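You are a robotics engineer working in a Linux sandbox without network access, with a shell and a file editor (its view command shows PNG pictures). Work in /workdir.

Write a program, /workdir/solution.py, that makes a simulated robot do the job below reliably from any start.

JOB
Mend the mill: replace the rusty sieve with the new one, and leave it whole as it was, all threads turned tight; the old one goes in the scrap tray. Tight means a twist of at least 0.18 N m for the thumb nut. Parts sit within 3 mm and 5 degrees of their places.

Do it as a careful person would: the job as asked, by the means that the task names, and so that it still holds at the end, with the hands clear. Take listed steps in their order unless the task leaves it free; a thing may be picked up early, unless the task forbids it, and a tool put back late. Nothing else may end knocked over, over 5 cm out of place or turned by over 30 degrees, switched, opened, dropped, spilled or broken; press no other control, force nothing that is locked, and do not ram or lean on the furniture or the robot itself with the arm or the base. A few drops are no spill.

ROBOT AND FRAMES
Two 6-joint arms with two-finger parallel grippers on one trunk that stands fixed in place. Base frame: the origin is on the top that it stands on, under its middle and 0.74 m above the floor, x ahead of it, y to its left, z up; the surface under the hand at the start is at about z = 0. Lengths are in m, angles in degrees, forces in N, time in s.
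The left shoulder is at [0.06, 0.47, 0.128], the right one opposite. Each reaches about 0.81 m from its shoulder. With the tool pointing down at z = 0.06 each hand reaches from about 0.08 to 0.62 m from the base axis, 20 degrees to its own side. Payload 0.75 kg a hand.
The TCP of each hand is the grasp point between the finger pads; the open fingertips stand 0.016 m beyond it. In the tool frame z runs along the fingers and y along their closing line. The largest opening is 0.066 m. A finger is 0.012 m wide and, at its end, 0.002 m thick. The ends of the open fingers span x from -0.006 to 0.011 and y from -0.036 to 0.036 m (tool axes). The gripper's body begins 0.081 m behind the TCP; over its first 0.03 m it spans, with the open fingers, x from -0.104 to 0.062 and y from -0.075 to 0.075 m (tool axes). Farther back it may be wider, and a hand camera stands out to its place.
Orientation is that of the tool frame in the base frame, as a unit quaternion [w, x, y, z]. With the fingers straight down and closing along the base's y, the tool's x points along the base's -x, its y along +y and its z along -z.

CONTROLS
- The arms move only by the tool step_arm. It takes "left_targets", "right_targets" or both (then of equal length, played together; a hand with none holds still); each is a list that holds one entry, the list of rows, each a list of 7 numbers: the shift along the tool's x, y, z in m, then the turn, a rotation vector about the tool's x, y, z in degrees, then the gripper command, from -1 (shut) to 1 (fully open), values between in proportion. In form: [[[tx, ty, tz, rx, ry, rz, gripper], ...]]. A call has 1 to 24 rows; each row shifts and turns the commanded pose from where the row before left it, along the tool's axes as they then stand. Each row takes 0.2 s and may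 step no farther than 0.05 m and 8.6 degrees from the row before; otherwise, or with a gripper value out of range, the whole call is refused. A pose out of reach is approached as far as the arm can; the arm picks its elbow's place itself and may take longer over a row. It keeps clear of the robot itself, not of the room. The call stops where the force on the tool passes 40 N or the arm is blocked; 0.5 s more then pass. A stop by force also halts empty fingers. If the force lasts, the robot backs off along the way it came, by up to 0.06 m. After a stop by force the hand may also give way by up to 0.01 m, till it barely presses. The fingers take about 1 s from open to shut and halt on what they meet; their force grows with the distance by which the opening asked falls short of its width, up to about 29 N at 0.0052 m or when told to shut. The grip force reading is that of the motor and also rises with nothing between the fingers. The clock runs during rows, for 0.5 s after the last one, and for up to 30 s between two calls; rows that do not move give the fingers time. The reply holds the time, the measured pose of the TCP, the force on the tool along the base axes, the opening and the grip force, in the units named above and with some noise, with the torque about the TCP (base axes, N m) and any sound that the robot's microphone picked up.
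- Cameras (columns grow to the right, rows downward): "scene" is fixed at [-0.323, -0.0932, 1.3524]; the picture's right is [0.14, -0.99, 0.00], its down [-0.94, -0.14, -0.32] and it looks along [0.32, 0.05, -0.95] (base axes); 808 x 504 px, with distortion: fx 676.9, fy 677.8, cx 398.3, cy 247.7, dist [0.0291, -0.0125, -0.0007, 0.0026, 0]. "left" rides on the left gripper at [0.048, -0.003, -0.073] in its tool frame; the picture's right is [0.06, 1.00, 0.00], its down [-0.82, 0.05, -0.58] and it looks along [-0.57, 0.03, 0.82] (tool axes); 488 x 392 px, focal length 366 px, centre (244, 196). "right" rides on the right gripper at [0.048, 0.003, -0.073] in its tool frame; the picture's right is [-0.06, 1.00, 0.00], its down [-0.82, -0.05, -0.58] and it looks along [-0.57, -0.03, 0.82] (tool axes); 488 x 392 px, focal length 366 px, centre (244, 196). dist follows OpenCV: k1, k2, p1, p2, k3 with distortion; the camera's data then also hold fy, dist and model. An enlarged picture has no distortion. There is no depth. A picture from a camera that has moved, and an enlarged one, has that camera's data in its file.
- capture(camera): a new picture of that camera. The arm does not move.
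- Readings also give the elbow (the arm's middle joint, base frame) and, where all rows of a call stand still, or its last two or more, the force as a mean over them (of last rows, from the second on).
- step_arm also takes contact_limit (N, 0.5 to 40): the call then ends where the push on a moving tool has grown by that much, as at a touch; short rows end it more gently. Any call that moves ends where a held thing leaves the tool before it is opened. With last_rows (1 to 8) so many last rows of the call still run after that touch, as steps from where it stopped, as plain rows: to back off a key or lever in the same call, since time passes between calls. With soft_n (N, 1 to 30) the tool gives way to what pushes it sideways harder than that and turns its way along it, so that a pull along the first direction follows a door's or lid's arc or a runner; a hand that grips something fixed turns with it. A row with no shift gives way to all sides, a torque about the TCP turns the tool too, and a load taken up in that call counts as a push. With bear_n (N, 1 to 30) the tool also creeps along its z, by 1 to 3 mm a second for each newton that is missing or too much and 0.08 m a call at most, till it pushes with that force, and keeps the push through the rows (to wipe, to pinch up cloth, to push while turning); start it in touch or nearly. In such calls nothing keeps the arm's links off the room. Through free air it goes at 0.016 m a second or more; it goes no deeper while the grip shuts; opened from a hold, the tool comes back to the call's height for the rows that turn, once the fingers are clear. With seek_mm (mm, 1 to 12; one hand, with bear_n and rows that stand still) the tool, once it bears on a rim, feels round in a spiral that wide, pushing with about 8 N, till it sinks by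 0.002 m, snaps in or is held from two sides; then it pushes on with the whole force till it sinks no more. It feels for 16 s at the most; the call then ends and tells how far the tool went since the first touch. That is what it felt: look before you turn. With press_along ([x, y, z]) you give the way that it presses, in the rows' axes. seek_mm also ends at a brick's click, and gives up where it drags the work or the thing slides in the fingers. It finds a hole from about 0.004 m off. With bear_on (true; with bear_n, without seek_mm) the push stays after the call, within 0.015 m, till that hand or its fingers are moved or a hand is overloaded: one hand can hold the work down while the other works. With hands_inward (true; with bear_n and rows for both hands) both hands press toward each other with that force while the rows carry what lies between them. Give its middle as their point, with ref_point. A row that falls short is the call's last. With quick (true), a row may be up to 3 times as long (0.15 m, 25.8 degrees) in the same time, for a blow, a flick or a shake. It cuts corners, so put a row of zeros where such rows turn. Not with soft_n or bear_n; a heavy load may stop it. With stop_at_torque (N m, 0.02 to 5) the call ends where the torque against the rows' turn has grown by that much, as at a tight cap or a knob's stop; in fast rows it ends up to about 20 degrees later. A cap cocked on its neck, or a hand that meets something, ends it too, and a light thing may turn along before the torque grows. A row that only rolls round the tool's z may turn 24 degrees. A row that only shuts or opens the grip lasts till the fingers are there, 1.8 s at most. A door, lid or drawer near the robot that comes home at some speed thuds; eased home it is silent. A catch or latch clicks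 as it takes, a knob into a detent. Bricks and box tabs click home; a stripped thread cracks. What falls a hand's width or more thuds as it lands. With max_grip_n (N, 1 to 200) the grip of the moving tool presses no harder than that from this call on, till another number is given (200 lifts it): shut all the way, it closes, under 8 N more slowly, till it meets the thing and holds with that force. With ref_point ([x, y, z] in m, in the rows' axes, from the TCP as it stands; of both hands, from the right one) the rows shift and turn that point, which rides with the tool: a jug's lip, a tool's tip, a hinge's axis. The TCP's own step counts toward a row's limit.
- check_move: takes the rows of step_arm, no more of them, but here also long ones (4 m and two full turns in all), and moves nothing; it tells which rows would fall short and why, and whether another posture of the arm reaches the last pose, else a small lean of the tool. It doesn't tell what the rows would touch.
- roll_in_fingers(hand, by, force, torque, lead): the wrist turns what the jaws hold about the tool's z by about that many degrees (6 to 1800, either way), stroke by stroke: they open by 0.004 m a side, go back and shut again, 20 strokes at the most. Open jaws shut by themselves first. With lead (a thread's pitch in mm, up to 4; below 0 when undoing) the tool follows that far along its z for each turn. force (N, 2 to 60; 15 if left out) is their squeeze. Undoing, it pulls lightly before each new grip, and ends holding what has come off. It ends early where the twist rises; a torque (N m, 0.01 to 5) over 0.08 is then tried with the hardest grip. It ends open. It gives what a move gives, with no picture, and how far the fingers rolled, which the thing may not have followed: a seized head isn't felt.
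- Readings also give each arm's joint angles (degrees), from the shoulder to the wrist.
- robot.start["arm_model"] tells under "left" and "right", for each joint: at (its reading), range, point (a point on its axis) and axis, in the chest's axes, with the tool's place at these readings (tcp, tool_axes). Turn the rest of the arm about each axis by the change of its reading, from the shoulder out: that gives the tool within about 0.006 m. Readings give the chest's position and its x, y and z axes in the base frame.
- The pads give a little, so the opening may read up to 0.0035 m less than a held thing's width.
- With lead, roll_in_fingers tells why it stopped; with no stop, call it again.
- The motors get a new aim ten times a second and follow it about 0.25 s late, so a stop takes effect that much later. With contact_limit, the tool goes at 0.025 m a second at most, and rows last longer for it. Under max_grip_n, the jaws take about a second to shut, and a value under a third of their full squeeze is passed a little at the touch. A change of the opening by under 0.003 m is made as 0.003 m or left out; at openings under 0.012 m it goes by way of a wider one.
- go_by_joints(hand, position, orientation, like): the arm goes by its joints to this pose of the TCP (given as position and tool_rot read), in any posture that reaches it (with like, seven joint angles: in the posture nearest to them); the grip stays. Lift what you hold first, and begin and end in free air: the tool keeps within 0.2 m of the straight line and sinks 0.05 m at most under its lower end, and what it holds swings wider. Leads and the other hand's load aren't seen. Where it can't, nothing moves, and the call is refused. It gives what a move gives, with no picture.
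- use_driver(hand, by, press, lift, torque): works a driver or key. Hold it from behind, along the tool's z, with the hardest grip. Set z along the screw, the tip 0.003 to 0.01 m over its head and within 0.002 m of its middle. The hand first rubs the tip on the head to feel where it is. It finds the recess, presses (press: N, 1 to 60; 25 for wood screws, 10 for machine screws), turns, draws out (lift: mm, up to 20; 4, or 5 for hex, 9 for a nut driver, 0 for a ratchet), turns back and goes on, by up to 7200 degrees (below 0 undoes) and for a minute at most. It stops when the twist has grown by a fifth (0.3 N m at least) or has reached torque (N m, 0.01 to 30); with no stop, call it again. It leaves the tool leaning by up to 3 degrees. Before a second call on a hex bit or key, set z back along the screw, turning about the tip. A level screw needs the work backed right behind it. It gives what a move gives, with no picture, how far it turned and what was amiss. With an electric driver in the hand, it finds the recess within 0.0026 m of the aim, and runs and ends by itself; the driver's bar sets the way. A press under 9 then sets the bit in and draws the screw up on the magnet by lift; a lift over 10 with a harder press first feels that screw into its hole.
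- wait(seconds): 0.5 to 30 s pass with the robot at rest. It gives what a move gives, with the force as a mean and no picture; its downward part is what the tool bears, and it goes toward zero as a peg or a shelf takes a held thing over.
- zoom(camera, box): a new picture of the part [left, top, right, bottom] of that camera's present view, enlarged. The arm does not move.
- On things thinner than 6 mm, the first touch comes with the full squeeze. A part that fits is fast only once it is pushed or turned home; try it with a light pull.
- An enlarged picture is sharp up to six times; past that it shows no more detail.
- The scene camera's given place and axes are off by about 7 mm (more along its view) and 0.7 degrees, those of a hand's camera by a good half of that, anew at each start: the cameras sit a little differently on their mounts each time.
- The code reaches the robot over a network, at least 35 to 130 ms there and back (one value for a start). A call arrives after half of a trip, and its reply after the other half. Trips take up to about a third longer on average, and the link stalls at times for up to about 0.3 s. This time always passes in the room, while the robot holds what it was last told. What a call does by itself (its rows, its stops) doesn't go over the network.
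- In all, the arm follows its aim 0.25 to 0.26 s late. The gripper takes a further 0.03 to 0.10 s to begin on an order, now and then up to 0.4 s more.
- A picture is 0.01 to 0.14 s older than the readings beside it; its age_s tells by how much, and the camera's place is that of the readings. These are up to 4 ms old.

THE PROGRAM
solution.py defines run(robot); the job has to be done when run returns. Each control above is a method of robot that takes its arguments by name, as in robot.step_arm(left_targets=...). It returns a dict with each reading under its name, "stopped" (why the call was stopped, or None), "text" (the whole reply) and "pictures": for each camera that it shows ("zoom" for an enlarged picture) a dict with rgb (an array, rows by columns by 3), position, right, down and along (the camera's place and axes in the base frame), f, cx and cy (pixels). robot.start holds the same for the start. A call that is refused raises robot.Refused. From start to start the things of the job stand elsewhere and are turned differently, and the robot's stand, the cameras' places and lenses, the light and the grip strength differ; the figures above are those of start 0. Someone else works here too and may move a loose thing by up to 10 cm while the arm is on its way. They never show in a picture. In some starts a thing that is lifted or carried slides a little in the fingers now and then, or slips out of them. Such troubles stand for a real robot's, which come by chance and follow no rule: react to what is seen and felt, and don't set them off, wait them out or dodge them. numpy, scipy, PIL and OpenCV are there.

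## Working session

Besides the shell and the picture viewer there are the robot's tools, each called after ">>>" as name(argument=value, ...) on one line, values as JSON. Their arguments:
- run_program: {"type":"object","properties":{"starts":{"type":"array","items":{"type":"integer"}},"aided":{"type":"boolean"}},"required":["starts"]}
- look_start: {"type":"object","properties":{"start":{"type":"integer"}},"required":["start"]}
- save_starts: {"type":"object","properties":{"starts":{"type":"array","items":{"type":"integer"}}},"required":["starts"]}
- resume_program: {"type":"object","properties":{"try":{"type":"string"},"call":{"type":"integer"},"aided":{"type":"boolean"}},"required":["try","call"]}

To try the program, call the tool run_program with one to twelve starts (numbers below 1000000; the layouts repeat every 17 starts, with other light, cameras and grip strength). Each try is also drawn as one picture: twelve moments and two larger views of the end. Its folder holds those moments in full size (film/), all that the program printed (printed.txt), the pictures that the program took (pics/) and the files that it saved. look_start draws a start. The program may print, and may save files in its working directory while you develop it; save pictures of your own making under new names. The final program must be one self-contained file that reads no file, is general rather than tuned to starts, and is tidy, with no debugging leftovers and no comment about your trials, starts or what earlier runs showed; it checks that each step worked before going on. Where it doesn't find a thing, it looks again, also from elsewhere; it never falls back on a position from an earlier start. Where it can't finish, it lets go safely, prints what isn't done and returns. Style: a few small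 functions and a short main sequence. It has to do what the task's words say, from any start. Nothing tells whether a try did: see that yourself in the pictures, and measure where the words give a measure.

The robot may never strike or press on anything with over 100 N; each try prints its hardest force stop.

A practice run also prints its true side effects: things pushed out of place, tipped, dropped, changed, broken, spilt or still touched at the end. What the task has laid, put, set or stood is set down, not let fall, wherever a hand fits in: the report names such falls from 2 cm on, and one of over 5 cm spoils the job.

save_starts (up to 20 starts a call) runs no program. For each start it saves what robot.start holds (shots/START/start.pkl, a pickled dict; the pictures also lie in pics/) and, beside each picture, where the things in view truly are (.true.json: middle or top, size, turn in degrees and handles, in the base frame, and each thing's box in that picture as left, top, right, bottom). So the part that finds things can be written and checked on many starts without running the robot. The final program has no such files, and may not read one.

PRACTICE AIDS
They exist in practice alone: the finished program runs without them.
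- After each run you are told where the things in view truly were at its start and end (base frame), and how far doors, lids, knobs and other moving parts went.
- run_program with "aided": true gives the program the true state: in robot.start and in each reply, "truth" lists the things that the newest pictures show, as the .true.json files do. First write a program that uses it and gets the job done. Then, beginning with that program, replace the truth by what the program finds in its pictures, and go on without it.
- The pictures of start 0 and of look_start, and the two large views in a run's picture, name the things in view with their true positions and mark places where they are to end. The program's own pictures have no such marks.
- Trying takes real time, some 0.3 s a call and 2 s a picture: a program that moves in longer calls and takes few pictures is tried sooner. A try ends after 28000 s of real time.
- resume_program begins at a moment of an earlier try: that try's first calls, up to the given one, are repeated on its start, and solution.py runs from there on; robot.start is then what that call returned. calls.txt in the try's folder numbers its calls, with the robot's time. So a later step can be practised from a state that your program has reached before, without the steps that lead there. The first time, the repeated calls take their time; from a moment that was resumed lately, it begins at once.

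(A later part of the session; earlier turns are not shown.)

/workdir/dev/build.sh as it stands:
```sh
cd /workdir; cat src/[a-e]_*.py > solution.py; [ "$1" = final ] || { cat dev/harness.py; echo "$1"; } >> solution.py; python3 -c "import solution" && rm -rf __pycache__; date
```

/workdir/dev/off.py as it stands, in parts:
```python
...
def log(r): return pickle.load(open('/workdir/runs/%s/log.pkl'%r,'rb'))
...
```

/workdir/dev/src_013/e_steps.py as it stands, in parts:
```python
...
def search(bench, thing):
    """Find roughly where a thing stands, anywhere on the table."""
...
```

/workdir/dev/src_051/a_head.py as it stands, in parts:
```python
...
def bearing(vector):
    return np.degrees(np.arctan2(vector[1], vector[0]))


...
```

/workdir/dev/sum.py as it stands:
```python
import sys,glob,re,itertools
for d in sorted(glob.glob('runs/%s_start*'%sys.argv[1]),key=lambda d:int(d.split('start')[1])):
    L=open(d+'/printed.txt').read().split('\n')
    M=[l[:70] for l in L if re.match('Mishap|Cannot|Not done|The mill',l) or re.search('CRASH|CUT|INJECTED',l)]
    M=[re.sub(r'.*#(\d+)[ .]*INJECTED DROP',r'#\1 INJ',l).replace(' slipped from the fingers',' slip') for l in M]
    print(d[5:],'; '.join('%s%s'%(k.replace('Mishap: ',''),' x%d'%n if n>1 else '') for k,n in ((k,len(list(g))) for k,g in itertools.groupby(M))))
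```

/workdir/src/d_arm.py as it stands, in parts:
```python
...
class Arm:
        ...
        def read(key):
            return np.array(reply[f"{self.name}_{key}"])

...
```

```bash
cd /workdir; rm -rf dev/src_053; cp -r src dev/src_053; python3 dev/sum.py 053; grep -h DEGRADE runs/053_*/printed.txt; grep -c "survey" runs/053_*/printed.txt | tr '\n' ' '; for d in runs/053_*; do grep "< roll" $d/printed.txt | awk '{for(i=1;i<=NF;i++) if($i=="twist") print $(i+1)}' | tail -4 | tr '\n' ' '; echo; done
```

```text
053_start147 The mill is mended.
053_start148 the new sieve is not where it was.; the thumb nut has shifted in the fingers.; The mill is mended.
053_start149 the crank does not sit in its place.; the crank is not where it was.; the crank does not sit in its place.; The mill is mended.
053_start150 The mill is mended.
053_start151 the brass collar slip.; the brass collar is not where it was.; The mill is mended.
053_start152 The mill is mended.
053_start153 The mill is mended.
053_start154 The mill is mended.
053_start155 The mill is mended.
053_start156 The mill is mended.
053_start157 the left hand does not get to its place. x2; The mill is mended.
053_start158 The mill is mended.
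DEGRADE {'n': 6} {'blur': 1.0} {'y': 0.12, 'r': -0.1}
DEGRADE {'g': 0.4, 'n': 1.0} {'g': 0.4, 'n': 1.0} {'n': 6}
DEGRADE {'g': 0.4, 'n': 1.0} {'blur': 1.0} {'n': 6}
DEGRADE {'g': 1.35} {'g': 0.3, 'n': 1.0} {'n': 6}
DEGRADE {'blur': 1.0} {'blur': 1.0} {'blur': 1.0}
DEGRADE {'g': 1.35} {'g': 0.3, 'n': 1.0} {'y': -0.13, 'r': 0.1}
DEGRADE {'y': 0.12, 'r': -0.1} {'g': 0.3, 'n': 1.0} {'n': 6}
DEGRADE {'g': 1.35} {'g': 0.4, 'n': 1.0} {'y': 0.12, 'r': -0.1}
DEGRADE {'n': 6} {'n': 6} {'n': 6}
DEGRADE {'g': 0.4, 'n': 1.0} {'g': 1.35} {'y': 0.12, 'r': -0.1}
DEGRADE {'blur': 1.0} {'g': 0.3, 'n': 1.0} {'y': 0.12, 'r': -0.1}
DEGRADE {'g': 0.3, 'n': 1.0} {'y': 0.12, 'r': -0.1} {'n': 6}
runs/053_start147/printed.txt:2 runs/053_start148/printed.txt:2 runs/053_start149/printed.txt:2 runs/053_start150/printed.txt:1 runs/053_start151/printed.txt:2 runs/053_start152/printed.txt:2 runs/053_start153/printed.txt:2 runs/053_start154/printed.txt:2 runs/053_start155/printed.txt:2 runs/053_start156/printed.txt:2 runs/053_start157/printed.txt:2 runs/053_start158/printed.txt:2 -0.27 0.38 0.43 0.00 
0.19 0.18 0.39 0.04 
-0.29 0.32 0.40 -0.02 
-0.24 0.38 0.49 -0.08 
0.29 0.33 0.40 0.02 
0.02 0.38 0.48 0.00 
-0.28 0.35 0.40 0.02 
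-0.16 0.35 0.39 -0.01 
0.01 -0.15 0.42 0.02 
0.32 0.32 0.39 -0.03 
0.35 0.34 0.56 -0.08 
-0.06 -0.26 0.43 -0.05 
```

```bash
cd /workdir; for s in 148 149 151 157; do echo == $s; grep -B3 "FAILED" runs/053_start$s/printed.txt | cut -c 1-260; done
```

```text
== 148
 548.1 #503 . . . < find_in new sieve -3.578e-05 = Fit([ 108.2 -245.6   -0.5] tilt 0.4 q 0.88 seen 1.00) pic 85 true [ 116 -245    0] yaw -119.0 tilt 0
 548.1 #503 . . < locate right new sieve = [ 108.3 -245.6   -0.5]
 554.4 #508 . . < fit_thing new sieve [ 108.3 -245.6   -0.5] = Fit([ 108.  -247.8   -0.6] tilt 0.3 q 0.26 seen 0.61) pic 86 true [  96 -188    0] yaw -116.0 tilt 0
 554.4 #508 . . FAILED the new sieve is not where it was
--
 841.7 #778 . . < fit_thing thumb nut [158.2  47.4 129.9] = Fit([157.7  46.  129.8] tilt 5.0 q 0.90 seen 0.58) pic 124 true [161  45 131] yaw 55.0 tilt 5
 841.7 #778 . . < fit_thing thumb nut [158.2  47.4 124.9] = Fit([157.9  46.8 129. ] tilt 4.1 q 0.92 seen 0.59) pic 124 true [161  45 131] yaw 55.0 tilt 5
 841.7 #778 . . < fit_thing thumb nut [158.2  47.4 119.9] = Fit([157.6  45.4 117.6] tilt 2.2 q 0.67 seen 0.64) pic 124 true [161  45 131] yaw 55.0 tilt 5
 841.7 #778 . . FAILED the thumb nut has shifted in the fingers
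== 149
 597.0 #562 . > stands_at left crank [231.5  60.6  36.8]
 597.0 #563 . . < fit_thing crank [231.5  60.6  36.8] = Fit([230.9  60.4  37.8] tilt 0.1 q 0.60 seen 1.00) pic 93 true [223  46  40] yaw -102.0 tilt 0
 597.0 #563 . < stands_at left crank [231.5  60.6  36.8] = False
 597.0 #563 . FAILED the crank does not sit in its place
--
 616.8 #579 . . > knob_bearing left [231.6  60.7  37.2]
 617.6 #581 . . < knob_bearing left [231.6  60.7  37.2] = -101.2
 621.4 #585 . . < fit_thing crank [231.6  60.7  37.2] = Fit([230.8  60.4  37.1] tilt 0.0 q 0.61 seen 1.00) pic 100 true [223  46  40] yaw -102.0 tilt 0
 621.4 #585 . . FAILED the crank is not where it was
--
 681.7 #644 . > stands_at left crank [231.5  61.   36.8]
 681.7 #645 . . < fit_thing crank [231.5  61.   36.8] = Fit([230.5  60.7  38. ] tilt 0.1 q 0.60 seen 1.00) pic 111 true [223  46  38] yaw -102.0 tilt 1
 681.7 #645 . < stands_at left crank [231.5  61.   36.8] = False
 681.7 #645 . FAILED the crank does not sit in its place
== 151
 352.9 #332 . . < mill_stands left = True
 352.9 #332 . > set_down left [325.  435.    0.1] 0
 355.9 #334 . . NOTE ['stopped in row 4 (left hand): the held thing left the tool; the commanded pose is now the measured one']
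 355.9 #334 . . FAILED the brass collar slipped from the fingers
--
 715.0 #675 . . . < find_in brass collar 9.42e-05 = Fit([330.6 438.5  -2.7] tilt 0.1 q 0.86 seen 1.00) pic 123 true [332 431   0] yaw 56.0 tilt 180
 715.0 #675 . . < locate left brass collar = [330.6 438.5  -2.7]
 720.5 #681 . . < fit_thing brass collar [330.6 438.5  -2.7] = Fit([330.6 438.5  -2.7] tilt 0.0 q 0.00 seen 1.00) pic 124 true [305 509   0] yaw 54.0 tilt 180
 720.5 #681 . . FAILED the brass collar is not where it was
== 157
 575.6 #509 . . < knob_bearing left [310.5 179.3  -0.5] = -68.19
 579.8 #513 . . < fit_thing crank [310.5 179.3  -0.5] = Fit([310.7 178.2  -1.4] tilt 0.1 q 0.92 seen 1.00) pic 93 true [314 161   0] yaw -69.0 tilt 0
 584.5 #517 . . < sink left [312.3 176.3  37.6] = None 0.8,-1.8,26.6|9,6 -0.2,-0.4,15.8|9,8 1.3,0.7,10.2|11,12 2.1,-0.3,10.0|16,22
 584.5 #517 . . FAILED the left hand does not get to its place
--
 611.1 #544 . . < knob_bearing left [310.3 179.7  -0.3] = -68.38
 615.3 #548 . . < fit_thing crank [310.3 179.7  -0.3] = Fit([310.9 178.1  -1.3] tilt 0.1 q 0.86 seen 1.00) pic 104 true [314 161   0] yaw -69.0 tilt 0
 620.0 #552 . . < sink left [312.4 176.1  37.7] = None -0.6,-1.1,28.9|9,6 0.2,-1.5,17.6|9,6 0.8,-1.0,10.1|10,13 1.4,-0.8,9.8|15,19
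 620.0 #552 . . FAILED the left hand does not get to its place
```

```bash
cd /workdir; awk '$1>545 && $1<700' runs/053_start157/printed.txt | grep -v "find_in mill\|locate left mill\|> stands_at\|> measure\|> free\|mill_stands\|fit_thing mill\|> knob\|> locate" | cut -c 1-210 | head -50; python3 dev/show.py 4 0.8 053_157:92,93,104,115 053_149:93,100,111,112
```

```text
 545.8 #482 . . < sink right [211.4  72.4  62.4] = None -0.4,-0.4,41.9|3,3 -0.2,-1.1,30.8|15,4 -0.1,0.3,22.3|16,6 0.5,0.6,9.9|16,6 0.5,0.8,6.2|16,6 0.6,0.4,2.6|17,5 0.8,0.2,0.1|16,4 0.7,0.1,-0.1|18,5 0.5,0.7,-0
 550.8 #486 . < rise right 0.025 = None 0.1,-0.2,-15.9|-16,-8 0.3,0.5,-3.0|-16,-9
 550.8 #487 . . < fit_thing new sieve [210.9  69.4  35.8] = Fit([211.4  71.   36.3] tilt 0.1 q 0.70 seen 0.54) pic 84 true [213  71  36] yaw -83.0 tilt 0
 550.8 #487 . < stands_at right new sieve [210.9  69.4  35.8] = True
 550.8 #487 > put_on crank
 550.8 #487 . > handle_bearing 
 557.5 #491 . < handle_bearing  = 118
 562.4 #495 . > pick left crank
 564.6 #497 . . . < find_in crank -0.000259 = Fit([316.  270.8  -1. ] tilt 0.1 q 0.80 seen 1.00) pic 87 true [323 253   0] yaw -58.0 tilt 0
 567.6 #500 . . . < find_in crank -0.000259 = Fit([310.9 194.8  -0.6] tilt 0.1 q 0.88 seen 0.48) pic 88 true [315 173   0] yaw -69.0 tilt 0
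 571.0 #503 . . . < find_in crank 0 = Fit([310.2 172.6  -4. ] tilt 1.0 q 0.77 seen 1.00) pic 89 true [314 161   0] yaw -69.0 tilt 0
 573.6 #505 . . . < find_in crank -0.000259 = Fit([310.4 178.9  -0.4] tilt 0.1 q 0.84 seen 1.00) pic 90 true [314 161   0] yaw -69.0 tilt 0
 574.6 #507 . . . < find_in crank -0.000259 = Fit([310.5 179.3  -0.5] tilt 0.0 q 0.83 seen 1.00) pic 91 true [314 161   0] yaw -69.0 tilt 0
 574.6 #507 . . < locate left crank = [310.5 179.3  -0.5]
 575.6 #509 . . < knob_bearing left [310.5 179.3  -0.5] = -68.19
 579.8 #513 . . < fit_thing crank [310.5 179.3  -0.5] = Fit([310.7 178.2  -1.4] tilt 0.1 q 0.92 seen 1.00) pic 93 true [314 161   0] yaw -69.0 tilt 0
 584.5 #517 . . < sink left [312.3 176.3  37.6] = None 0.8,-1.8,26.6|9,6 -0.2,-0.4,15.8|9,8 1.3,0.7,10.2|11,12 2.1,-0.3,10.0|16,22
 584.5 #517 . . FAILED the left hand does not get to its place
 584.5 #517 ATTEMPT 3 2
 584.5 #517 > back_off 
 590.0 #522 . < rise left 0.025 = None -3.5,0.4,-20.0|-13,-9 -2.2,-3.1,-6.2|-9,-9 -0.9,-1.1,0.8|-9,-9
 594.1 #524 > retrieve crank
 597.8 #528 . . < fit_thing crank [213.2  72.7  37.2] = Fit([212.   77.4  36.7] tilt 0.0 q 0.47 seen 1.00) pic 95 true [314 161   0] yaw -69.0 tilt 0
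 597.8 #528 . < stands_at left crank [213.2  72.7  37.2] = False
 599.7 #530 . < find_in crank -0.000259 = Fit([310.2 179.7  -0.4] tilt 0.1 q 0.85 seen 1.00) pic 96 true [314 161   0] yaw -69.0 tilt 0
 600.7 #532 . < find_in crank -0.000259 = Fit([310.2 179.4  -0.4] tilt 0.1 q 0.84 seen 1.00) pic 97 true [314 161   0] yaw -69.0 tilt 0
 600.7 #533 . . < fit_thing crank [310.2 179.4  -0.3] = Fit([310.2 179.4  -0.3] tilt 0.1 q 0.83 seen 1.00) pic 98 true [314 161   0] yaw -69.0 tilt 0
 600.7 #533 . < stands_at left crank [310.2 179.4  -0.3] = True
 600.7 #533 > put_on crank
 600.7 #533 . > handle_bearing 
 603.3 #535 . < handle_bearing  = 117.7
 607.2 #538 . > pick left crank
 609.0 #540 . . . < find_in crank -0.000259 = Fit([310.3 179.6  -0.4] tilt 0.1 q 0.84 seen 1.00) pic 101 true [314 161   0] yaw -69.0 tilt 0
 610.1 #542 . . . < find_in crank -0.000259 = Fit([310.2 179.7  -0.3] tilt 0.1 q 0.83 seen 1.00) pic 102 true [314 161   0] yaw -69.0 tilt 0
 610.1 #542 . . < locate left crank = [310.3 179.7  -0.3]
 611.1 #544 . . < knob_bearing left [310.3 179.7  -0.3] = -68.38
 615.3 #548 . . < fit_thing crank [310.3 179.7  -0.3] = Fit([310.9 178.1  -1.3] tilt 0.1 q 0.86 seen 1.00) pic 104 true [314 161   0] yaw -69.0 tilt 0
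 620.0 #552 . . < sink left [312.4 176.1  37.7] = None -0.6,-1.1,28.9|9,6 0.2,-1.5,17.6|9,6 0.8,-1.0,10.1|10,13 1.4,-0.8,9.8|15,19
 620.0 #552 . . FAILED the left hand does not get to its place
 620.0 #552 ATTEMPT 3 2
 620.0 #552 > back_off 
 625.7 #557 . < rise left 0.025 = None -3.1,-1.1,-16.7|-9,-10 -2.5,-2.2,-6.4|-9,-8 0.8,0.2,1.4|-9,-9
 629.7 #559 > retrieve crank
 633.4 #563 . . < fit_thing crank [212.5  72.2  37.5] = Fit([210.8  76.7  37.1] tilt 0.0 q 0.47 seen 1.00) pic 106 true [314 161   0] yaw -69.0 tilt 0
 633.4 #563 . < stands_at left crank [212.5  72.2  37.5] = False
 635.3 #565 . < find_in crank -0.000259 = Fit([310.4 179.6  -0.4] tilt 0.1 q 0.84 seen 1.00) pic 107 true [314 161   0] yaw -69.0 tilt 0
 636.5 #567 . < find_in crank -0.000259 = Fit([310.2 179.6  -0.7] tilt 0.1 q 0.83 seen 1.00) pic 108 true [314 161   0] yaw -69.0 tilt 0
 636.5 #568 . . < fit_thing crank [310.2 179.6  -0.3] = Fit([310.3 179.6  -0.6] tilt 0.1 q 0.83 seen 1.00) pic 109 true [314 161   0] yaw -69.0 tilt 0
 636.5 #568 . < stands_at left crank [310.2 179.6  -0.3] = True
 636.5 #568 > put_on crank
```

View /workdir/dev/m.png

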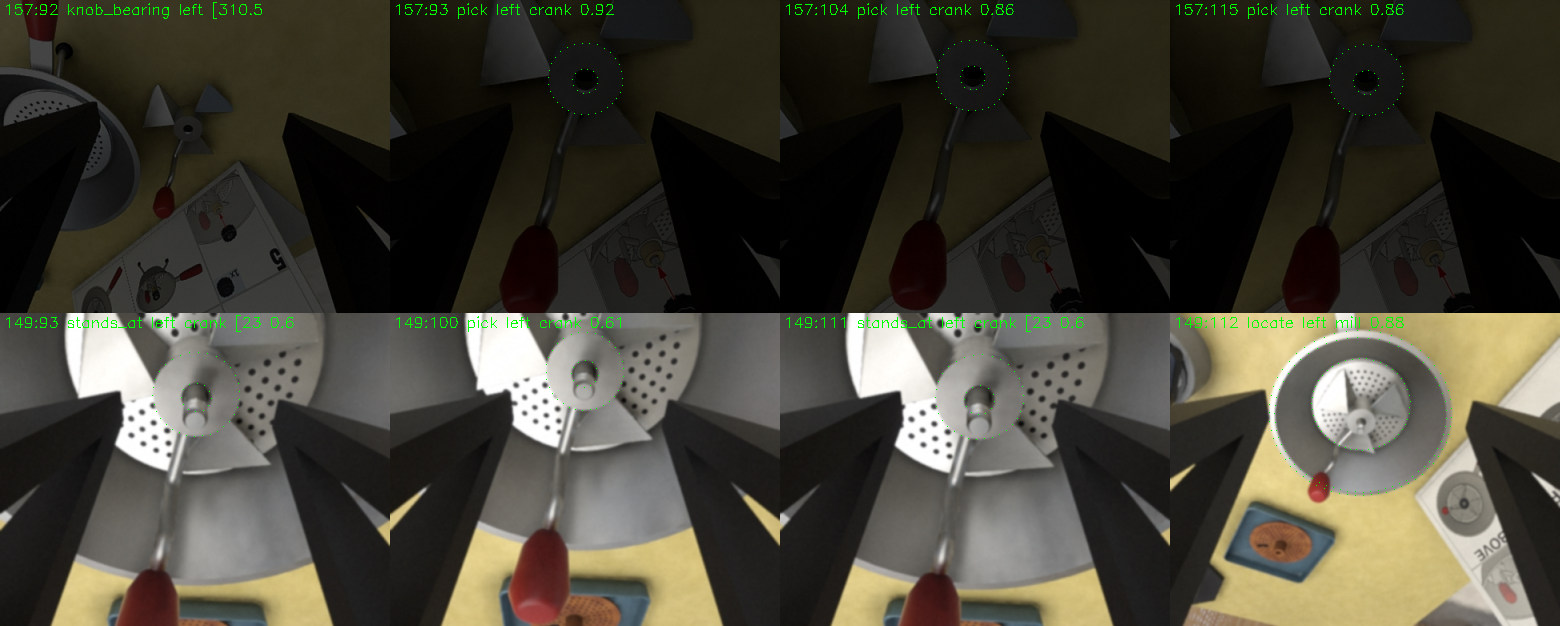

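```bash
cd /workdir; awk '$1>648 && $1<700' runs/053_start157/printed.txt | grep -v "find_in mill\|locate left mill\|> stands_at\|> measure\|> free\|mill_stands\|fit_thing mill\|> knob\|> locate" | cut -c 1-330 | head -12; python3 - <<'E'
exec(open('/workdir/dev/off.py').read())
L=log('053_start157')
for i in (85,92,93,99,104,110,115,len(L)-1):
    print(i,[(t['centre'],t['yaw'],t['tilt'],t.get('size')) for t in L[i]['truth'] if 'leaflet' in t['name']], L[i].get('p'), L[i].get('R') is not None and bearing(-L[i]['R'][:,0]))
E
echo; grep -h -A1 "> stands_at .* crank" runs/0{46,47,49,50,51,52,53}_*/printed.txt | grep fit_thing | python3 -c "
import sys,re
G=[];B=[]
for l in sys.stdin:
    m=re.search(r'crank \[(.*?)\] = Fit\(\[(.*?)\] tilt \S+ q (\S+).*true \[(.*?)\] yaw \S+ tilt (\d+)',l)
    if not m: continue
    a,b,t=[[float(x) for x in m[k].split()] for k in (1,2,4)]
    if a[2]<25: continue
    ok=abs(t[2]-38)<5 and abs(t[0]-a[0])<30 and abs(t[1]-a[1])<30 and int(m[5])<4
    (G if ok else B).append(float(m[3]))
print(len(G),sorted(G)[:14],sorted(G)[len(G)//2]); print(sorted(B))"
```

```text
 651.0 #583 . . < fit_thing crank [310.4 179.5  -0.6] = Fit([310.6 178.4  -1.5] tilt 0.2 q 0.86 seen 1.00) pic 115 true [314 161   0] yaw -69.0 tilt 0
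 657.2 #589 . . < sink left [312.2 176.4  37.5] = None 0.2,-0.0,27.2|9,6 0.7,-0.7,16.1|9,6 0.0,-0.3,7.9|9,6 0.0,-0.2,4.3|9,6 0.1,0.0,2.0|9,6 0.3,0.2,-0.6|8,6
 661.3 #592 . . < rise left 0.012 = None -1.9,2.7,-5.7|-8,-10 0.1,0.4,0.8|-9,-10
 661.3 #592 . > slip_on left -90.66
 665.4 #596 . . < fit_thing crank [215.3  70.6 131.8] = Fit([215.5  70.8 132.4] tilt 1.0 q 0.90 seen 0.70) pic 116 true [207  56 131] yaw -112.0 tilt 1
 665.4 #596 . . < fit_thing crank [215.3  70.6 126.8] = Fit([215.2  69.6 131.5] tilt 1.3 q 0.84 seen 0.72) pic 116 true [207  56 131] yaw -112.0 tilt 1
 665.4 #596 . . < fit_thing crank [215.3  70.6 121.8] = Fit([215.6  70.1 121. ] tilt 0.4 q 0.39 seen 0.76) pic 116 true [207  56 131] yaw -112.0 tilt 1
 665.4 #596 . . hold [ 2.7 -0.  37.8] -> [ 2.7  0.1 37.2] w 0.0292 tilt [-0.4 -0.7  0. ]
 674.2 #605 . . < sink left [212.7  69.2 110.2] = None 1.2,-0.8,47.0|11,6 -1.0,-0.8,34.8|10,4 -0.9,-1.4,23.1|10,3 -0.4,-1.1,10.9|10,5 0.6,-0.1,5.3|11,5 0.0,1.0,2.2|12,4 0.1,0.4,1.7|13,4 0.6,0.2,0.1|13,5
 676.6 #608 . . < sink left [212.7  69.2 102.2] = None 0.1,-0.4,3.6|12,3 -0.5,-0.5,2.5|13,5 -0.5,-0.5,-0.4|10,4
 682.2 #614 . . < sink left [212.7  69.2  75.2] = None -0.5,-0.4,15.0|10,6 -0.4,-0.4,7.5|10,4 -0.3,0.1,4.6|12,4 -0.2,-0.1,2.2|11,4 -0.6,-0.3,1.3|12,11 -0.5,-0.3,1.2|14,17
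 687.7 #619 . < rise left 0.025 = None 0.4,-0.4,-16.0|-10,-7 0.3,-0.3,-3.9|-10,-8 -0.6,-0.8,1.3|-10,-8
85 [] None False
92 [([0.494, -0.037, 0.133], -91.0, 0, [0.42, 0.193, 0.265])] [0.24 0.26 0.24] -50.11317529682998
93 [([0.494, -0.037, 0.133], -91.0, 0, [0.42, 0.193, 0.265])] [0.31 0.17 0.08] -53.268380401053214
99 [] None False
104 [([0.494, -0.037, 0.133], -91.0, 0, [0.42, 0.193, 0.265])] [0.31 0.17 0.08] -53.07838185147841
110 [] None False
115 [([0.494, -0.037, 0.133], -91.0, 0, [0.42, 0.193, 0.265])] [0.31 0.17 0.08] -53.1164718656438
147 [([0.494, -0.037, 0.133], -91.0, 0, [0.42, 0.193, 0.265])] [0.21 0.07 0.12] 85.46433808773625

89 [0.6, 0.6, 0.62, 0.64, 0.65, 0.69, 0.72, 0.72, 0.72, 0.73, 0.73, 0.74, 0.74, 0.74] 0.81
[0.4, 0.41, 0.43, 0.45, 0.45, 0.47, 0.47, 0.47, 0.48, 0.49, 0.49, 0.5, 0.5, 0.51, 0.52, 0.55, 0.57, 0.57]
```

```bash
cd /workdir; sh dev/build.sh final; wc -l solution.py; grep -n "truth\|open(\|pickle\|print(\|harness" solution.py; awk 'length>110' solution.py; python3 -m pyflakes solution.py 2>&1 | head; tail -22 solution.py; md5sum solution.py
```

```text
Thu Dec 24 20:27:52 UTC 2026
1445 solution.py
1424:        print(f"Mishap: {mishap}.")
1443:            print("Not done: " + "; ".join(name for name, _ in STEPS[done:]) + ".")
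1445:    print("The mill is mended.")
python3.13: No module named pyflakes
        print(f"Mishap: {mishap}.")
        return False
    return True


STEPS = [
    ("find the things", get_ready),
    ("take off the thumb nut, the collar and the crank", take_apart),
    ("put the rusty sieve in the scrap tray", scrap_sieve),
    ("put the mill together with the new sieve and tighten the nut", put_together),
    ("take the hands away", Bench.clear),
]


def run(robot):
    bench = Bench(robot)
    for done, (_, step) in enumerate(STEPS):
        if not (attempt(bench, step) or any(attempt(bench, recover, step) for _ in range(12))):
            attempt(bench, back_off)
            print("Not done: " + "; ".join(name for name, _ in STEPS[done:]) + ".")
            return
    print("The mill is mended.")
feb8c94a5d806acc0cdbd5a80ab04f56  solution.py
```

>>> run_program(starts=[139,159,160,161,162,163,164,165,166,167,168,169], aided=false)

```text
start 139: the program ran to its end; ended at 883 s after 810 calls; force stops 0; side effects: none; picture: runs/054_start139/film.png
truly, at the start (base frame, m): food mill bowl middle [0.192, 0.084, 0.046], turned -93.0 degrees; new sieve middle [0.009, -0.202, 0.012], turned -96.0 degrees; paddle crank middle [0.184, 0.023, 0.088], turned -113.0 degrees; thumb nut middle [0.191, 0.035, 0.091], turned -93.0 degrees; rusty sieve middle [0.191, 0.035, 0.048], turned -93.0 degrees; scrap top [0.209, -0.186, 0.004], turned -79.0 degrees; food mill leaflet middle [0.469, 0.018, 0.133], turned -100.0 degrees; scrap tray middle [0.209, -0.186, 0.011], turned -79.0 degrees
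truly, at the end (base frame, m): food mill bowl middle [0.202, 0.073, 0.046], turned -95.0 degrees; new sieve middle [0.199, 0.025, 0.048], turned -78.0 degrees; paddle crank middle [0.191, 0.012, 0.088], turned -115.0 degrees; brass collar middle [0.199, 0.024, 0.076], turned -100.0 degrees; thumb nut middle [0.199, 0.024, 0.091], turned -70.0 degrees; rusty sieve middle [0.212, -0.184, 0.016], turned -100.0 degrees; scrap top [0.209, -0.186, 0.004], turned -79.0 degrees; canning jar middle [0.54, 0.47, 0.059], turned -76.0 degrees; scrap tray middle [0.209, -0.186, 0.011], turned -79.0 degrees
Mishap: the brass collar slipped from the fingers.
Mishap: the crank slipped from the fingers.
The mill is mended.

start 159: the program ran to its end; ended at 865 s after 774 calls; force stops 0; side effects: none; picture: runs/054_start159/film.png
truly, at the start (base frame, m): food mill bowl middle [0.201, 0.096, 0.046], turned -111.0 degrees; new sieve middle [0.026, -0.171, 0.012], turned -88.0 degrees; paddle crank middle [0.174, 0.04, 0.088], turned -131.0 degrees; thumb nut middle [0.185, 0.049, 0.091], turned -111.0 degrees; rusty sieve middle [0.185, 0.049, 0.048], turned -111.0 degrees; scrap top [0.213, -0.194, 0.004], turned -97.0 degrees; food mill leaflet middle [0.478, 0.065, 0.133], turned -85.0 degrees; scrap tray middle [0.213, -0.194, 0.011], turned -97.0 degrees
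truly, at the end (base frame, m): food mill bowl middle [0.202, 0.089, 0.046], turned -113.0 degrees; new sieve middle [0.183, 0.043, 0.048], turned -60.0 degrees; paddle crank middle [0.172, 0.035, 0.088], turned -132.0 degrees; brass collar middle [0.183, 0.043, 0.076], turned -100.0 degrees; thumb nut middle [0.184, 0.043, 0.091], turned 125.0 degrees; rusty sieve middle [0.214, -0.193, 0.016], turned -126.0 degrees; scrap top [0.213, -0.194, 0.004], turned -97.0 degrees; canning jar middle [0.51, 0.58, 0.059], turned -101.0 degrees; canning jar middle [0.54, 0.47, 0.059], turned -76.0 degrees; scrap tray middle [0.213, -0.194, 0.011], turned -97.0 degrees
The mill is mended.

start 160: the program ran to its end; ended at 1011 s after 910 calls; force stops 0; side effects: none; picture: runs/054_start160/film.png
truly, at the start (base frame, m): food mill bowl middle [0.19, 0.076, 0.046], turned -101.0 degrees; new sieve middle [0.02, -0.232, 0.012], turned -75.0 degrees; paddle crank middle [0.174, 0.016, 0.088], turned -121.0 degrees; thumb nut middle [0.182, 0.027, 0.091], turned -101.0 degrees; rusty sieve middle [0.182, 0.027, 0.048], turned -101.0 degrees; scrap top [0.207, -0.268, 0.004], turned -94.0 degrees; food mill leaflet middle [0.471, 0.029, 0.133], turned -83.0 degrees; scrap tray middle [0.207, -0.268, 0.011], turned -94.0 degrees
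truly, at the end (base frame, m): food mill bowl middle [0.194, 0.072, 0.046], turned -101.0 degrees; new sieve middle [0.186, 0.024, 0.048], turned -83.0 degrees; paddle crank middle [0.177, 0.013, 0.088], turned -121.0 degrees; brass collar middle [0.186, 0.024, 0.076], turned -98.0 degrees; thumb nut middle [0.186, 0.024, 0.091], turned -96.0 degrees; rusty sieve middle [0.208, -0.267, 0.016], turned -119.0 degrees; scrap top [0.207, -0.268, 0.004], turned -94.0 degrees; scrap tray middle [0.207, -0.268, 0.011], turned -94.0 degrees
Mishap: the crank has shifted in the fingers.
The mill is mended.

start 161: the program ran to its end; ended at 1105 s after 943 calls; force stops 0; side effects: none; picture: runs/054_start161/film.png
truly, at the start (base frame, m): food mill bowl middle [0.189, 0.027, 0.046], turned -94.0 degrees; new sieve middle [0.028, -0.201, 0.012], turned -95.0 degrees; paddle crank middle [0.179, -0.034, 0.088], turned -114.0 degrees; thumb nut middle [0.186, -0.022, 0.091], turned -94.0 degrees; rusty sieve middle [0.186, -0.022, 0.048], turned -94.0 degrees; scrap top [0.217, -0.237, 0.004], turned -81.0 degrees; food mill leaflet middle [0.494, -0.067, 0.133], turned -95.0 degrees; scrap tray middle [0.217, -0.237, 0.011], turned -81.0 degrees
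truly, at the end (base frame, m): food mill bowl middle [0.193, 0.031, 0.046], turned -89.0 degrees; new sieve middle [0.195, -0.019, 0.048], turned -83.0 degrees; paddle crank middle [0.188, -0.031, 0.088], turned -110.0 degrees; thumb nut middle [0.195, -0.018, 0.091], turned 131.0 degrees; rusty sieve middle [0.211, -0.229, 0.016], turned -104.0 degrees; scrap top [0.213, -0.23, 0.004], turned -81.0 degrees; canning jar middle [0.51, 0.58, 0.059], turned -101.0 degrees; canning jar middle [0.54, 0.47, 0.059], turned -76.0 degrees; scrap tray middle [0.213, -0.23, 0.011], turned -81.0 degrees
Mishap: the crank slipped from the fingers.
Mishap: the crank slipped from the fingers.
The mill is mended.

start 162: the program ran to its end; ended at 896 s after 827 calls; force stops 0; side effects: none; picture: runs/054_start162/film.png
truly, at the start (base frame, m): food mill bowl middle [0.18, 0.14, 0.046], turned -83.0 degrees; new sieve middle [0.012, -0.18, 0.012], turned -96.0 degrees; paddle crank middle [0.182, 0.078, 0.088], turned -103.0 degrees; thumb nut middle [0.187, 0.091, 0.091], turned -83.0 degrees; rusty sieve middle [0.187, 0.091, 0.048], turned -83.0 degrees; scrap top [0.219, -0.243, 0.004], turned -113.0 degrees; food mill leaflet middle [0.468, 0.115, 0.133], turned -93.0 degrees; scrap tray middle [0.219, -0.243, 0.011], turned -113.0 degrees; canning jar middle [0.54, 0.47, 0.059], turned -76.0 degrees
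truly, at the end (base frame, m): food mill bowl middle [0.182, 0.139, 0.046], turned -82.0 degrees; new sieve middle [0.19, 0.09, 0.048], turned -60.0 degrees; paddle crank middle [0.185, 0.077, 0.088], turned -104.0 degrees; brass collar middle [0.19, 0.09, 0.076], turned -92.0 degrees; thumb nut middle [0.19, 0.09, 0.091], turned -5.0 degrees; rusty sieve middle [0.22, -0.24, 0.016], turned -102.0 degrees; scrap top [0.219, -0.243, 0.004], turned -113.0 degrees; canning jar middle [0.51, 0.58, 0.059], turned -101.0 degrees; canning jar middle [0.54, 0.47, 0.059], turned -76.0 degrees; scrap tray middle [0.219, -0.243, 0.011], turned -113.0 degrees; food mill leaflet middle [0.468, 0.115, 0.133], turned -93.0 degrees
The mill is mended.

start 163: the program ran to its end; ended at 975 s after 866 calls; force stops 0; side effects: none; picture: runs/054_start163/film.png
truly, at the start (base frame, m): food mill bowl middle [0.163, 0.092, 0.046], turned -92.0 degrees; new sieve middle [0.005, -0.152, 0.012], turned -91.0 degrees; paddle crank middle [0.156, 0.03, 0.088], turned -112.0 degrees; thumb nut middle [0.163, 0.042, 0.091], turned -92.0 degrees; rusty sieve middle [0.163, 0.042, 0.048], turned -92.0 degrees; scrap top [0.21, -0.209, 0.004], turned -83.0 degrees; food mill leaflet middle [0.448, -0.065, 0.133], turned -97.0 degrees; scrap tray middle [0.21, -0.209, 0.011], turned -83.0 degrees
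truly, at the end (base frame, m): food mill bowl middle [0.164, 0.084, 0.046], turned -93.0 degrees; new sieve middle [0.162, 0.036, 0.048], turned -36.0 degrees; paddle crank middle [0.155, 0.023, 0.088], turned -114.0 degrees; brass collar middle [0.162, 0.035, 0.076], turned -104.0 degrees; thumb nut middle [0.162, 0.035, 0.091], turned -154.0 degrees; rusty sieve middle [0.213, -0.208, 0.016], turned -111.0 degrees; scrap top [0.21, -0.209, 0.004], turned -83.0 degrees; scrap tray middle [0.21, -0.209, 0.011], turned -83.0 degrees
The mill is mended.

start 164: the program ran to its end; ended at 1182 s after 1074 calls; force stops 0; side effects: none; picture: runs/054_start164/film.png
truly, at the start (base frame, m): food mill bowl middle [0.17, 0.072, 0.046], turned -91.0 degrees; new sieve middle [0.073, -0.208, 0.012], turned -76.0 degrees; paddle crank middle [0.164, 0.01, 0.088], turned -111.0 degrees; thumb nut middle [0.171, 0.022, 0.091], turned -91.0 degrees; rusty sieve middle [0.171, 0.022, 0.048], turned -91.0 degrees; scrap top [0.241, -0.253, 0.004], turned -87.0 degrees; food mill leaflet middle [0.454, 0.032, 0.133], turned -85.0 degrees; scrap tray middle [0.241, -0.253, 0.011], turned -87.0 degrees
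truly, at the end (base frame, m): food mill bowl middle [0.174, 0.069, 0.046], turned -89.0 degrees; new sieve middle [0.175, 0.02, 0.048], turned -81.0 degrees; paddle crank middle [0.169, 0.007, 0.088], turned -111.0 degrees; thumb nut middle [0.176, 0.019, 0.091], turned 158.0 degrees; rusty sieve middle [0.239, -0.251, 0.016], turned -107.0 degrees; scrap top [0.241, -0.253, 0.004], turned -87.0 degrees; scrap tray middle [0.241, -0.253, 0.011], turned -87.0 degrees
Mishap: the brass collar slipped from the fingers.
Mishap: the thumb nut is not where it was.
The mill is mended.

start 165: the program ran to its end; ended at 953 s after 866 calls; force stops 0; side effects: none; picture: runs/054_start165/film.png
truly, at the start (base frame, m): food mill bowl middle [0.159, 0.111, 0.046], turned -90.0 degrees; new sieve middle [0.116, -0.245, 0.012], turned -119.0 degrees; paddle crank middle [0.153, 0.049, 0.088], turned -110.0 degrees; thumb nut middle [0.16, 0.062, 0.091], turned -90.0 degrees; rusty sieve middle [0.16, 0.062, 0.048], turned -90.0 degrees; scrap top [0.326, -0.193, 0.004], turned -96.0 degrees; food mill leaflet middle [0.453, 0.179, 0.133], turned -87.0 degrees; scrap tray middle [0.326, -0.193, 0.011], turned -96.0 degrees; canning jar middle [0.54, 0.47, 0.059], turned -76.0 degrees
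truly, at the end (base frame, m): food mill bowl middle [0.161, 0.104, 0.046], turned -88.0 degrees; new sieve middle [0.164, 0.055, 0.048], turned -122.0 degrees; paddle crank middle [0.157, 0.042, 0.088], turned -111.0 degrees; brass collar middle [0.163, 0.054, 0.076], turned -96.0 degrees; thumb nut middle [0.163, 0.055, 0.091], turned -104.0 degrees; rusty sieve middle [0.328, -0.193, 0.016], turned -124.0 degrees; scrap top [0.326, -0.193, 0.004], turned -96.0 degrees; canning jar middle [0.51, 0.58, 0.059], turned -101.0 degrees; canning jar middle [0.54, 0.47, 0.059], turned -76.0 degrees; scrap tray middle [0.326, -0.193, 0.011], turned -96.0 degrees; food mill leaflet middle [0.453, 0.179, 0.133], turned -87.0 degrees
The mill is mended.

start 166: the program ran to its end; ended at 917 s after 813 calls; force stops 0; side effects: none; picture: runs/054_start166/film.png
truly, at the start (base frame, m): food mill bowl middle [0.216, 0.112, 0.046], turned -80.0 degrees; new sieve middle [0.044, -0.167, 0.012], turned -105.0 degrees; paddle crank middle [0.222, 0.05, 0.088], turned -100.0 degrees; brass collar middle [0.226, 0.063, 0.076], turned -80.0 degrees; thumb nut middle [0.226, 0.063, 0.091], turned -80.0 degrees; rusty sieve middle [0.226, 0.063, 0.048], turned -80.0 degrees; scrap top [0.227, -0.261, 0.004], turned -92.0 degrees; food mill leaflet middle [0.486, 0.159, 0.133], turned -92.0 degrees; scrap tray middle [0.227, -0.261, 0.011], turned -92.0 degrees; canning jar middle [0.54, 0.47, 0.059], turned -76.0 degrees
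truly, at the end (base frame, m): food mill bowl middle [0.218, 0.107, 0.046], turned -76.0 degrees; new sieve middle [0.231, 0.059, 0.048], turned -111.0 degrees; paddle crank middle [0.227, 0.045, 0.088], turned -97.0 degrees; brass collar middle [0.231, 0.059, 0.076], turned -76.0 degrees; thumb nut middle [0.231, 0.059, 0.091], turned 57.0 degrees; rusty sieve middle [0.229, -0.261, 0.016], turned -99.0 degrees; scrap top [0.227, -0.261, 0.004], turned -92.0 degrees; canning jar middle [0.51, 0.58, 0.059], turned -101.0 degrees; canning jar middle [0.54, 0.47, 0.059], turned -76.0 degrees; scrap tray middle [0.227, -0.261, 0.011], turned -92.0 degrees; food mill leaflet middle [0.486, 0.159, 0.133], turned -92.0 degrees
Mishap: the new sieve is not where it was.
The mill is mended.

start 167: the program ran to its end; ended at 904 s after 772 calls; force stops 0; side effects: none; picture: runs/054_start167/film.png
truly, at the start (base frame, m): food mill bowl middle [0.201, -0.067, 0.046], turned -99.0 degrees; new sieve middle [-0.006, -0.271, 0.012], turned -88.0 degrees; paddle crank middle [0.187, -0.127, 0.088], turned -119.0 degrees; brass collar middle [0.195, -0.116, 0.076], turned -99.0 degrees; thumb nut middle [0.195, -0.116, 0.091], turned -99.0 degrees; rusty sieve middle [0.195, -0.116, 0.048], turned -99.0 degrees; scrap top [0.225, -0.345, 0.004], turned -70.0 degrees; canning jar middle [0.51, 0.48, 0.059], turned -101.0 degrees; scrap tray middle [0.225, -0.345, 0.011], turned -70.0 degrees; canning jar middle [0.54, 0.37, 0.059], turned -76.0 degrees
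truly, at the end (base frame, m): food mill bowl middle [0.201, -0.068, 0.046], turned -100.0 degrees; new sieve middle [0.192, -0.117, 0.048], turned -109.0 degrees; paddle crank middle [0.183, -0.128, 0.088], turned -122.0 degrees; brass collar middle [0.192, -0.116, 0.076], turned -89.0 degrees; thumb nut middle [0.193, -0.117, 0.091], turned -129.0 degrees; rusty sieve middle [0.222, -0.344, 0.016], turned -129.0 degrees; scrap top [0.225, -0.345, 0.004], turned -70.0 degrees; scrap tray middle [0.225, -0.345, 0.011], turned -70.0 degrees; canning jar middle [0.51, 0.48, 0.059], turned -101.0 degrees; canning jar middle [0.54, 0.37, 0.059], turned -76.0 degrees
The mill is mended.

start 168: the program ran to its end; ended at 1132 s after 1026 calls; force stops 0; side effects: none; picture: runs/054_start168/film.png
truly, at the start (base frame, m): food mill bowl middle [0.214, 0.11, 0.046], turned -71.0 degrees; new sieve middle [0.027, -0.187, 0.012], turned -108.0 degrees; paddle crank middle [0.229, 0.05, 0.088], turned -91.0 degrees; brass collar middle [0.231, 0.064, 0.076], turned -71.0 degrees; thumb nut middle [0.231, 0.064, 0.091], turned -71.0 degrees; rusty sieve middle [0.231, 0.064, 0.048], turned -71.0 degrees; scrap top [0.237, -0.225, 0.004], turned -97.0 degrees; food mill leaflet middle [0.49, -0.03, 0.133], turned -87.0 degrees; scrap tray middle [0.237, -0.225, 0.011], turned -97.0 degrees; canning jar middle [0.54, 0.47, 0.059], turned -76.0 degrees
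truly, at the end (base frame, m): food mill bowl middle [0.217, 0.105, 0.046], turned -70.0 degrees; new sieve middle [0.235, 0.058, 0.048], turned -88.0 degrees; paddle crank middle [0.232, 0.044, 0.088], turned -92.0 degrees; brass collar middle [0.235, 0.059, 0.076], turned -94.0 degrees; thumb nut middle [0.235, 0.059, 0.091], turned 38.0 degrees; rusty sieve middle [0.238, -0.225, 0.016], turned -85.0 degrees; canning jar middle [0.51, 0.58, 0.059], turned -101.0 degrees; canning jar middle [0.54, 0.47, 0.059], turned -76.0 degrees; scrap tray middle [0.237, -0.225, 0.011], turned -97.0 degrees
Mishap: the new sieve has shifted in the fingers.
Mishap: the new sieve slipped from the fingers.
The mill is mended.

start 169: the program ran to its end; ended at 992 s after 876 calls; force stops 0; side effects: none; picture: runs/054_start169/film.png
truly, at the start (base frame, m): food mill bowl middle [0.21, 0.06, 0.046], turned -77.0 degrees; new sieve middle [0.072, -0.261, 0.012], turned -103.0 degrees; paddle crank middle [0.219, -0.001, 0.088], turned -97.0 degrees; thumb nut middle [0.222, 0.012, 0.091], turned -77.0 degrees; rusty sieve middle [0.222, 0.012, 0.048], turned -77.0 degrees; scrap top [0.283, -0.248, 0.004], turned -77.0 degrees; food mill leaflet middle [0.49, 0.148, 0.133], turned -93.0 degrees; scrap tray middle [0.283, -0.248, 0.011], turned -77.0 degrees
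truly, at the end (base frame, m): food mill bowl middle [0.214, 0.061, 0.046], turned -71.0 degrees; new sieve middle [0.231, 0.015, 0.048], turned -126.0 degrees; paddle crank middle [0.228, 0.0, 0.088], turned -94.0 degrees; brass collar middle [0.231, 0.014, 0.076], turned -73.0 degrees; thumb nut middle [0.231, 0.014, 0.091], turned 45.0 degrees; rusty sieve middle [0.281, -0.246, 0.016], turned -101.0 degrees; scrap top [0.283, -0.248, 0.004], turned -77.0 degrees; canning jar middle [0.51, 0.58, 0.059], turned -101.0 degrees; canning jar middle [0.54, 0.47, 0.059], turned -76.0 degrees; scrap tray middle [0.283, -0.248, 0.011], turned -77.0 degrees; food mill leaflet middle [0.49, 0.148, 0.133], turned -93.0 degrees
Mishap: the crank slipped from the fingers.
The mill is mended.
```

```bash
cd /workdir; cp solution.py dev/solution_054.py; ls runs/054_start161 runs/054_start161/film; tail -22 runs/054_start161/calls.txt | cut -c 1-220; python3 - <<'E'
import glob,cv2,numpy as np
rows=[]
for s,h in ((161,'right'),(164,'left')):
    fs=sorted(glob.glob(f'runs/054_start{s}/pics/*_{h}.png'),key=lambda f:int(f.split('/')[-1].split('_')[0]))
    print(s,len(fs),[f.split('/')[-1][:-4] for f in fs[-3:]])
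    ims=[]
    for f in fs[-28:]:
        im=cv2.resize(cv2.imread(f),(220,177),interpolation=cv2.INTER_AREA); cv2.putText(im,f'{s}:'+f.split('/')[-1][:4],(2,14),0,.5,(0,255,0)); ims.append(im)
    rows+=[np.hstack(ims[i:i+7]) for i in range(0,28,7)]
cv2.imwrite('dev/m.png',np.vstack(rows))
E
```

```text
runs/054_start161:
calls.txt
film
film.png
pics
printed.txt
solution.py

runs/054_start161/film:
00_0s.png
01_35s.png
02_81s.png
03_117s.png
04_182s.png
05_252s.png
06_388s.png
07_531s.png
08_658s.png
09_768s.png
10_945s.png
11_1105s.png
922 1076.7 s step_arm
923 1080.2 s step_arm
924 1081.0 s step_arm
925 1082.4 s step_arm
926 1084.5 s step_arm
927 1084.6 s capture
928 1085.8 s step_arm
929 1086.6 s step_arm
930 1089.7 s step_arm
931 1090.4 s step_arm
932 1091.2 s step_arm
933 1092.0 s step_arm
934 1092.7 s step_arm
935 1093.5 s step_arm
936 1094.9 s step_arm
937 1096.7 s step_arm
938 1098.2 s step_arm
939 1099.4 s step_arm
940 1100.4 s step_arm
941 1100.4 s capture
942 1101.5 s step_arm
943 1105.2 s step_arm
161 139 ['973_right', '988_right', '1002_right']
164 133 ['1110_left', '1117_left', '1134_left']
```

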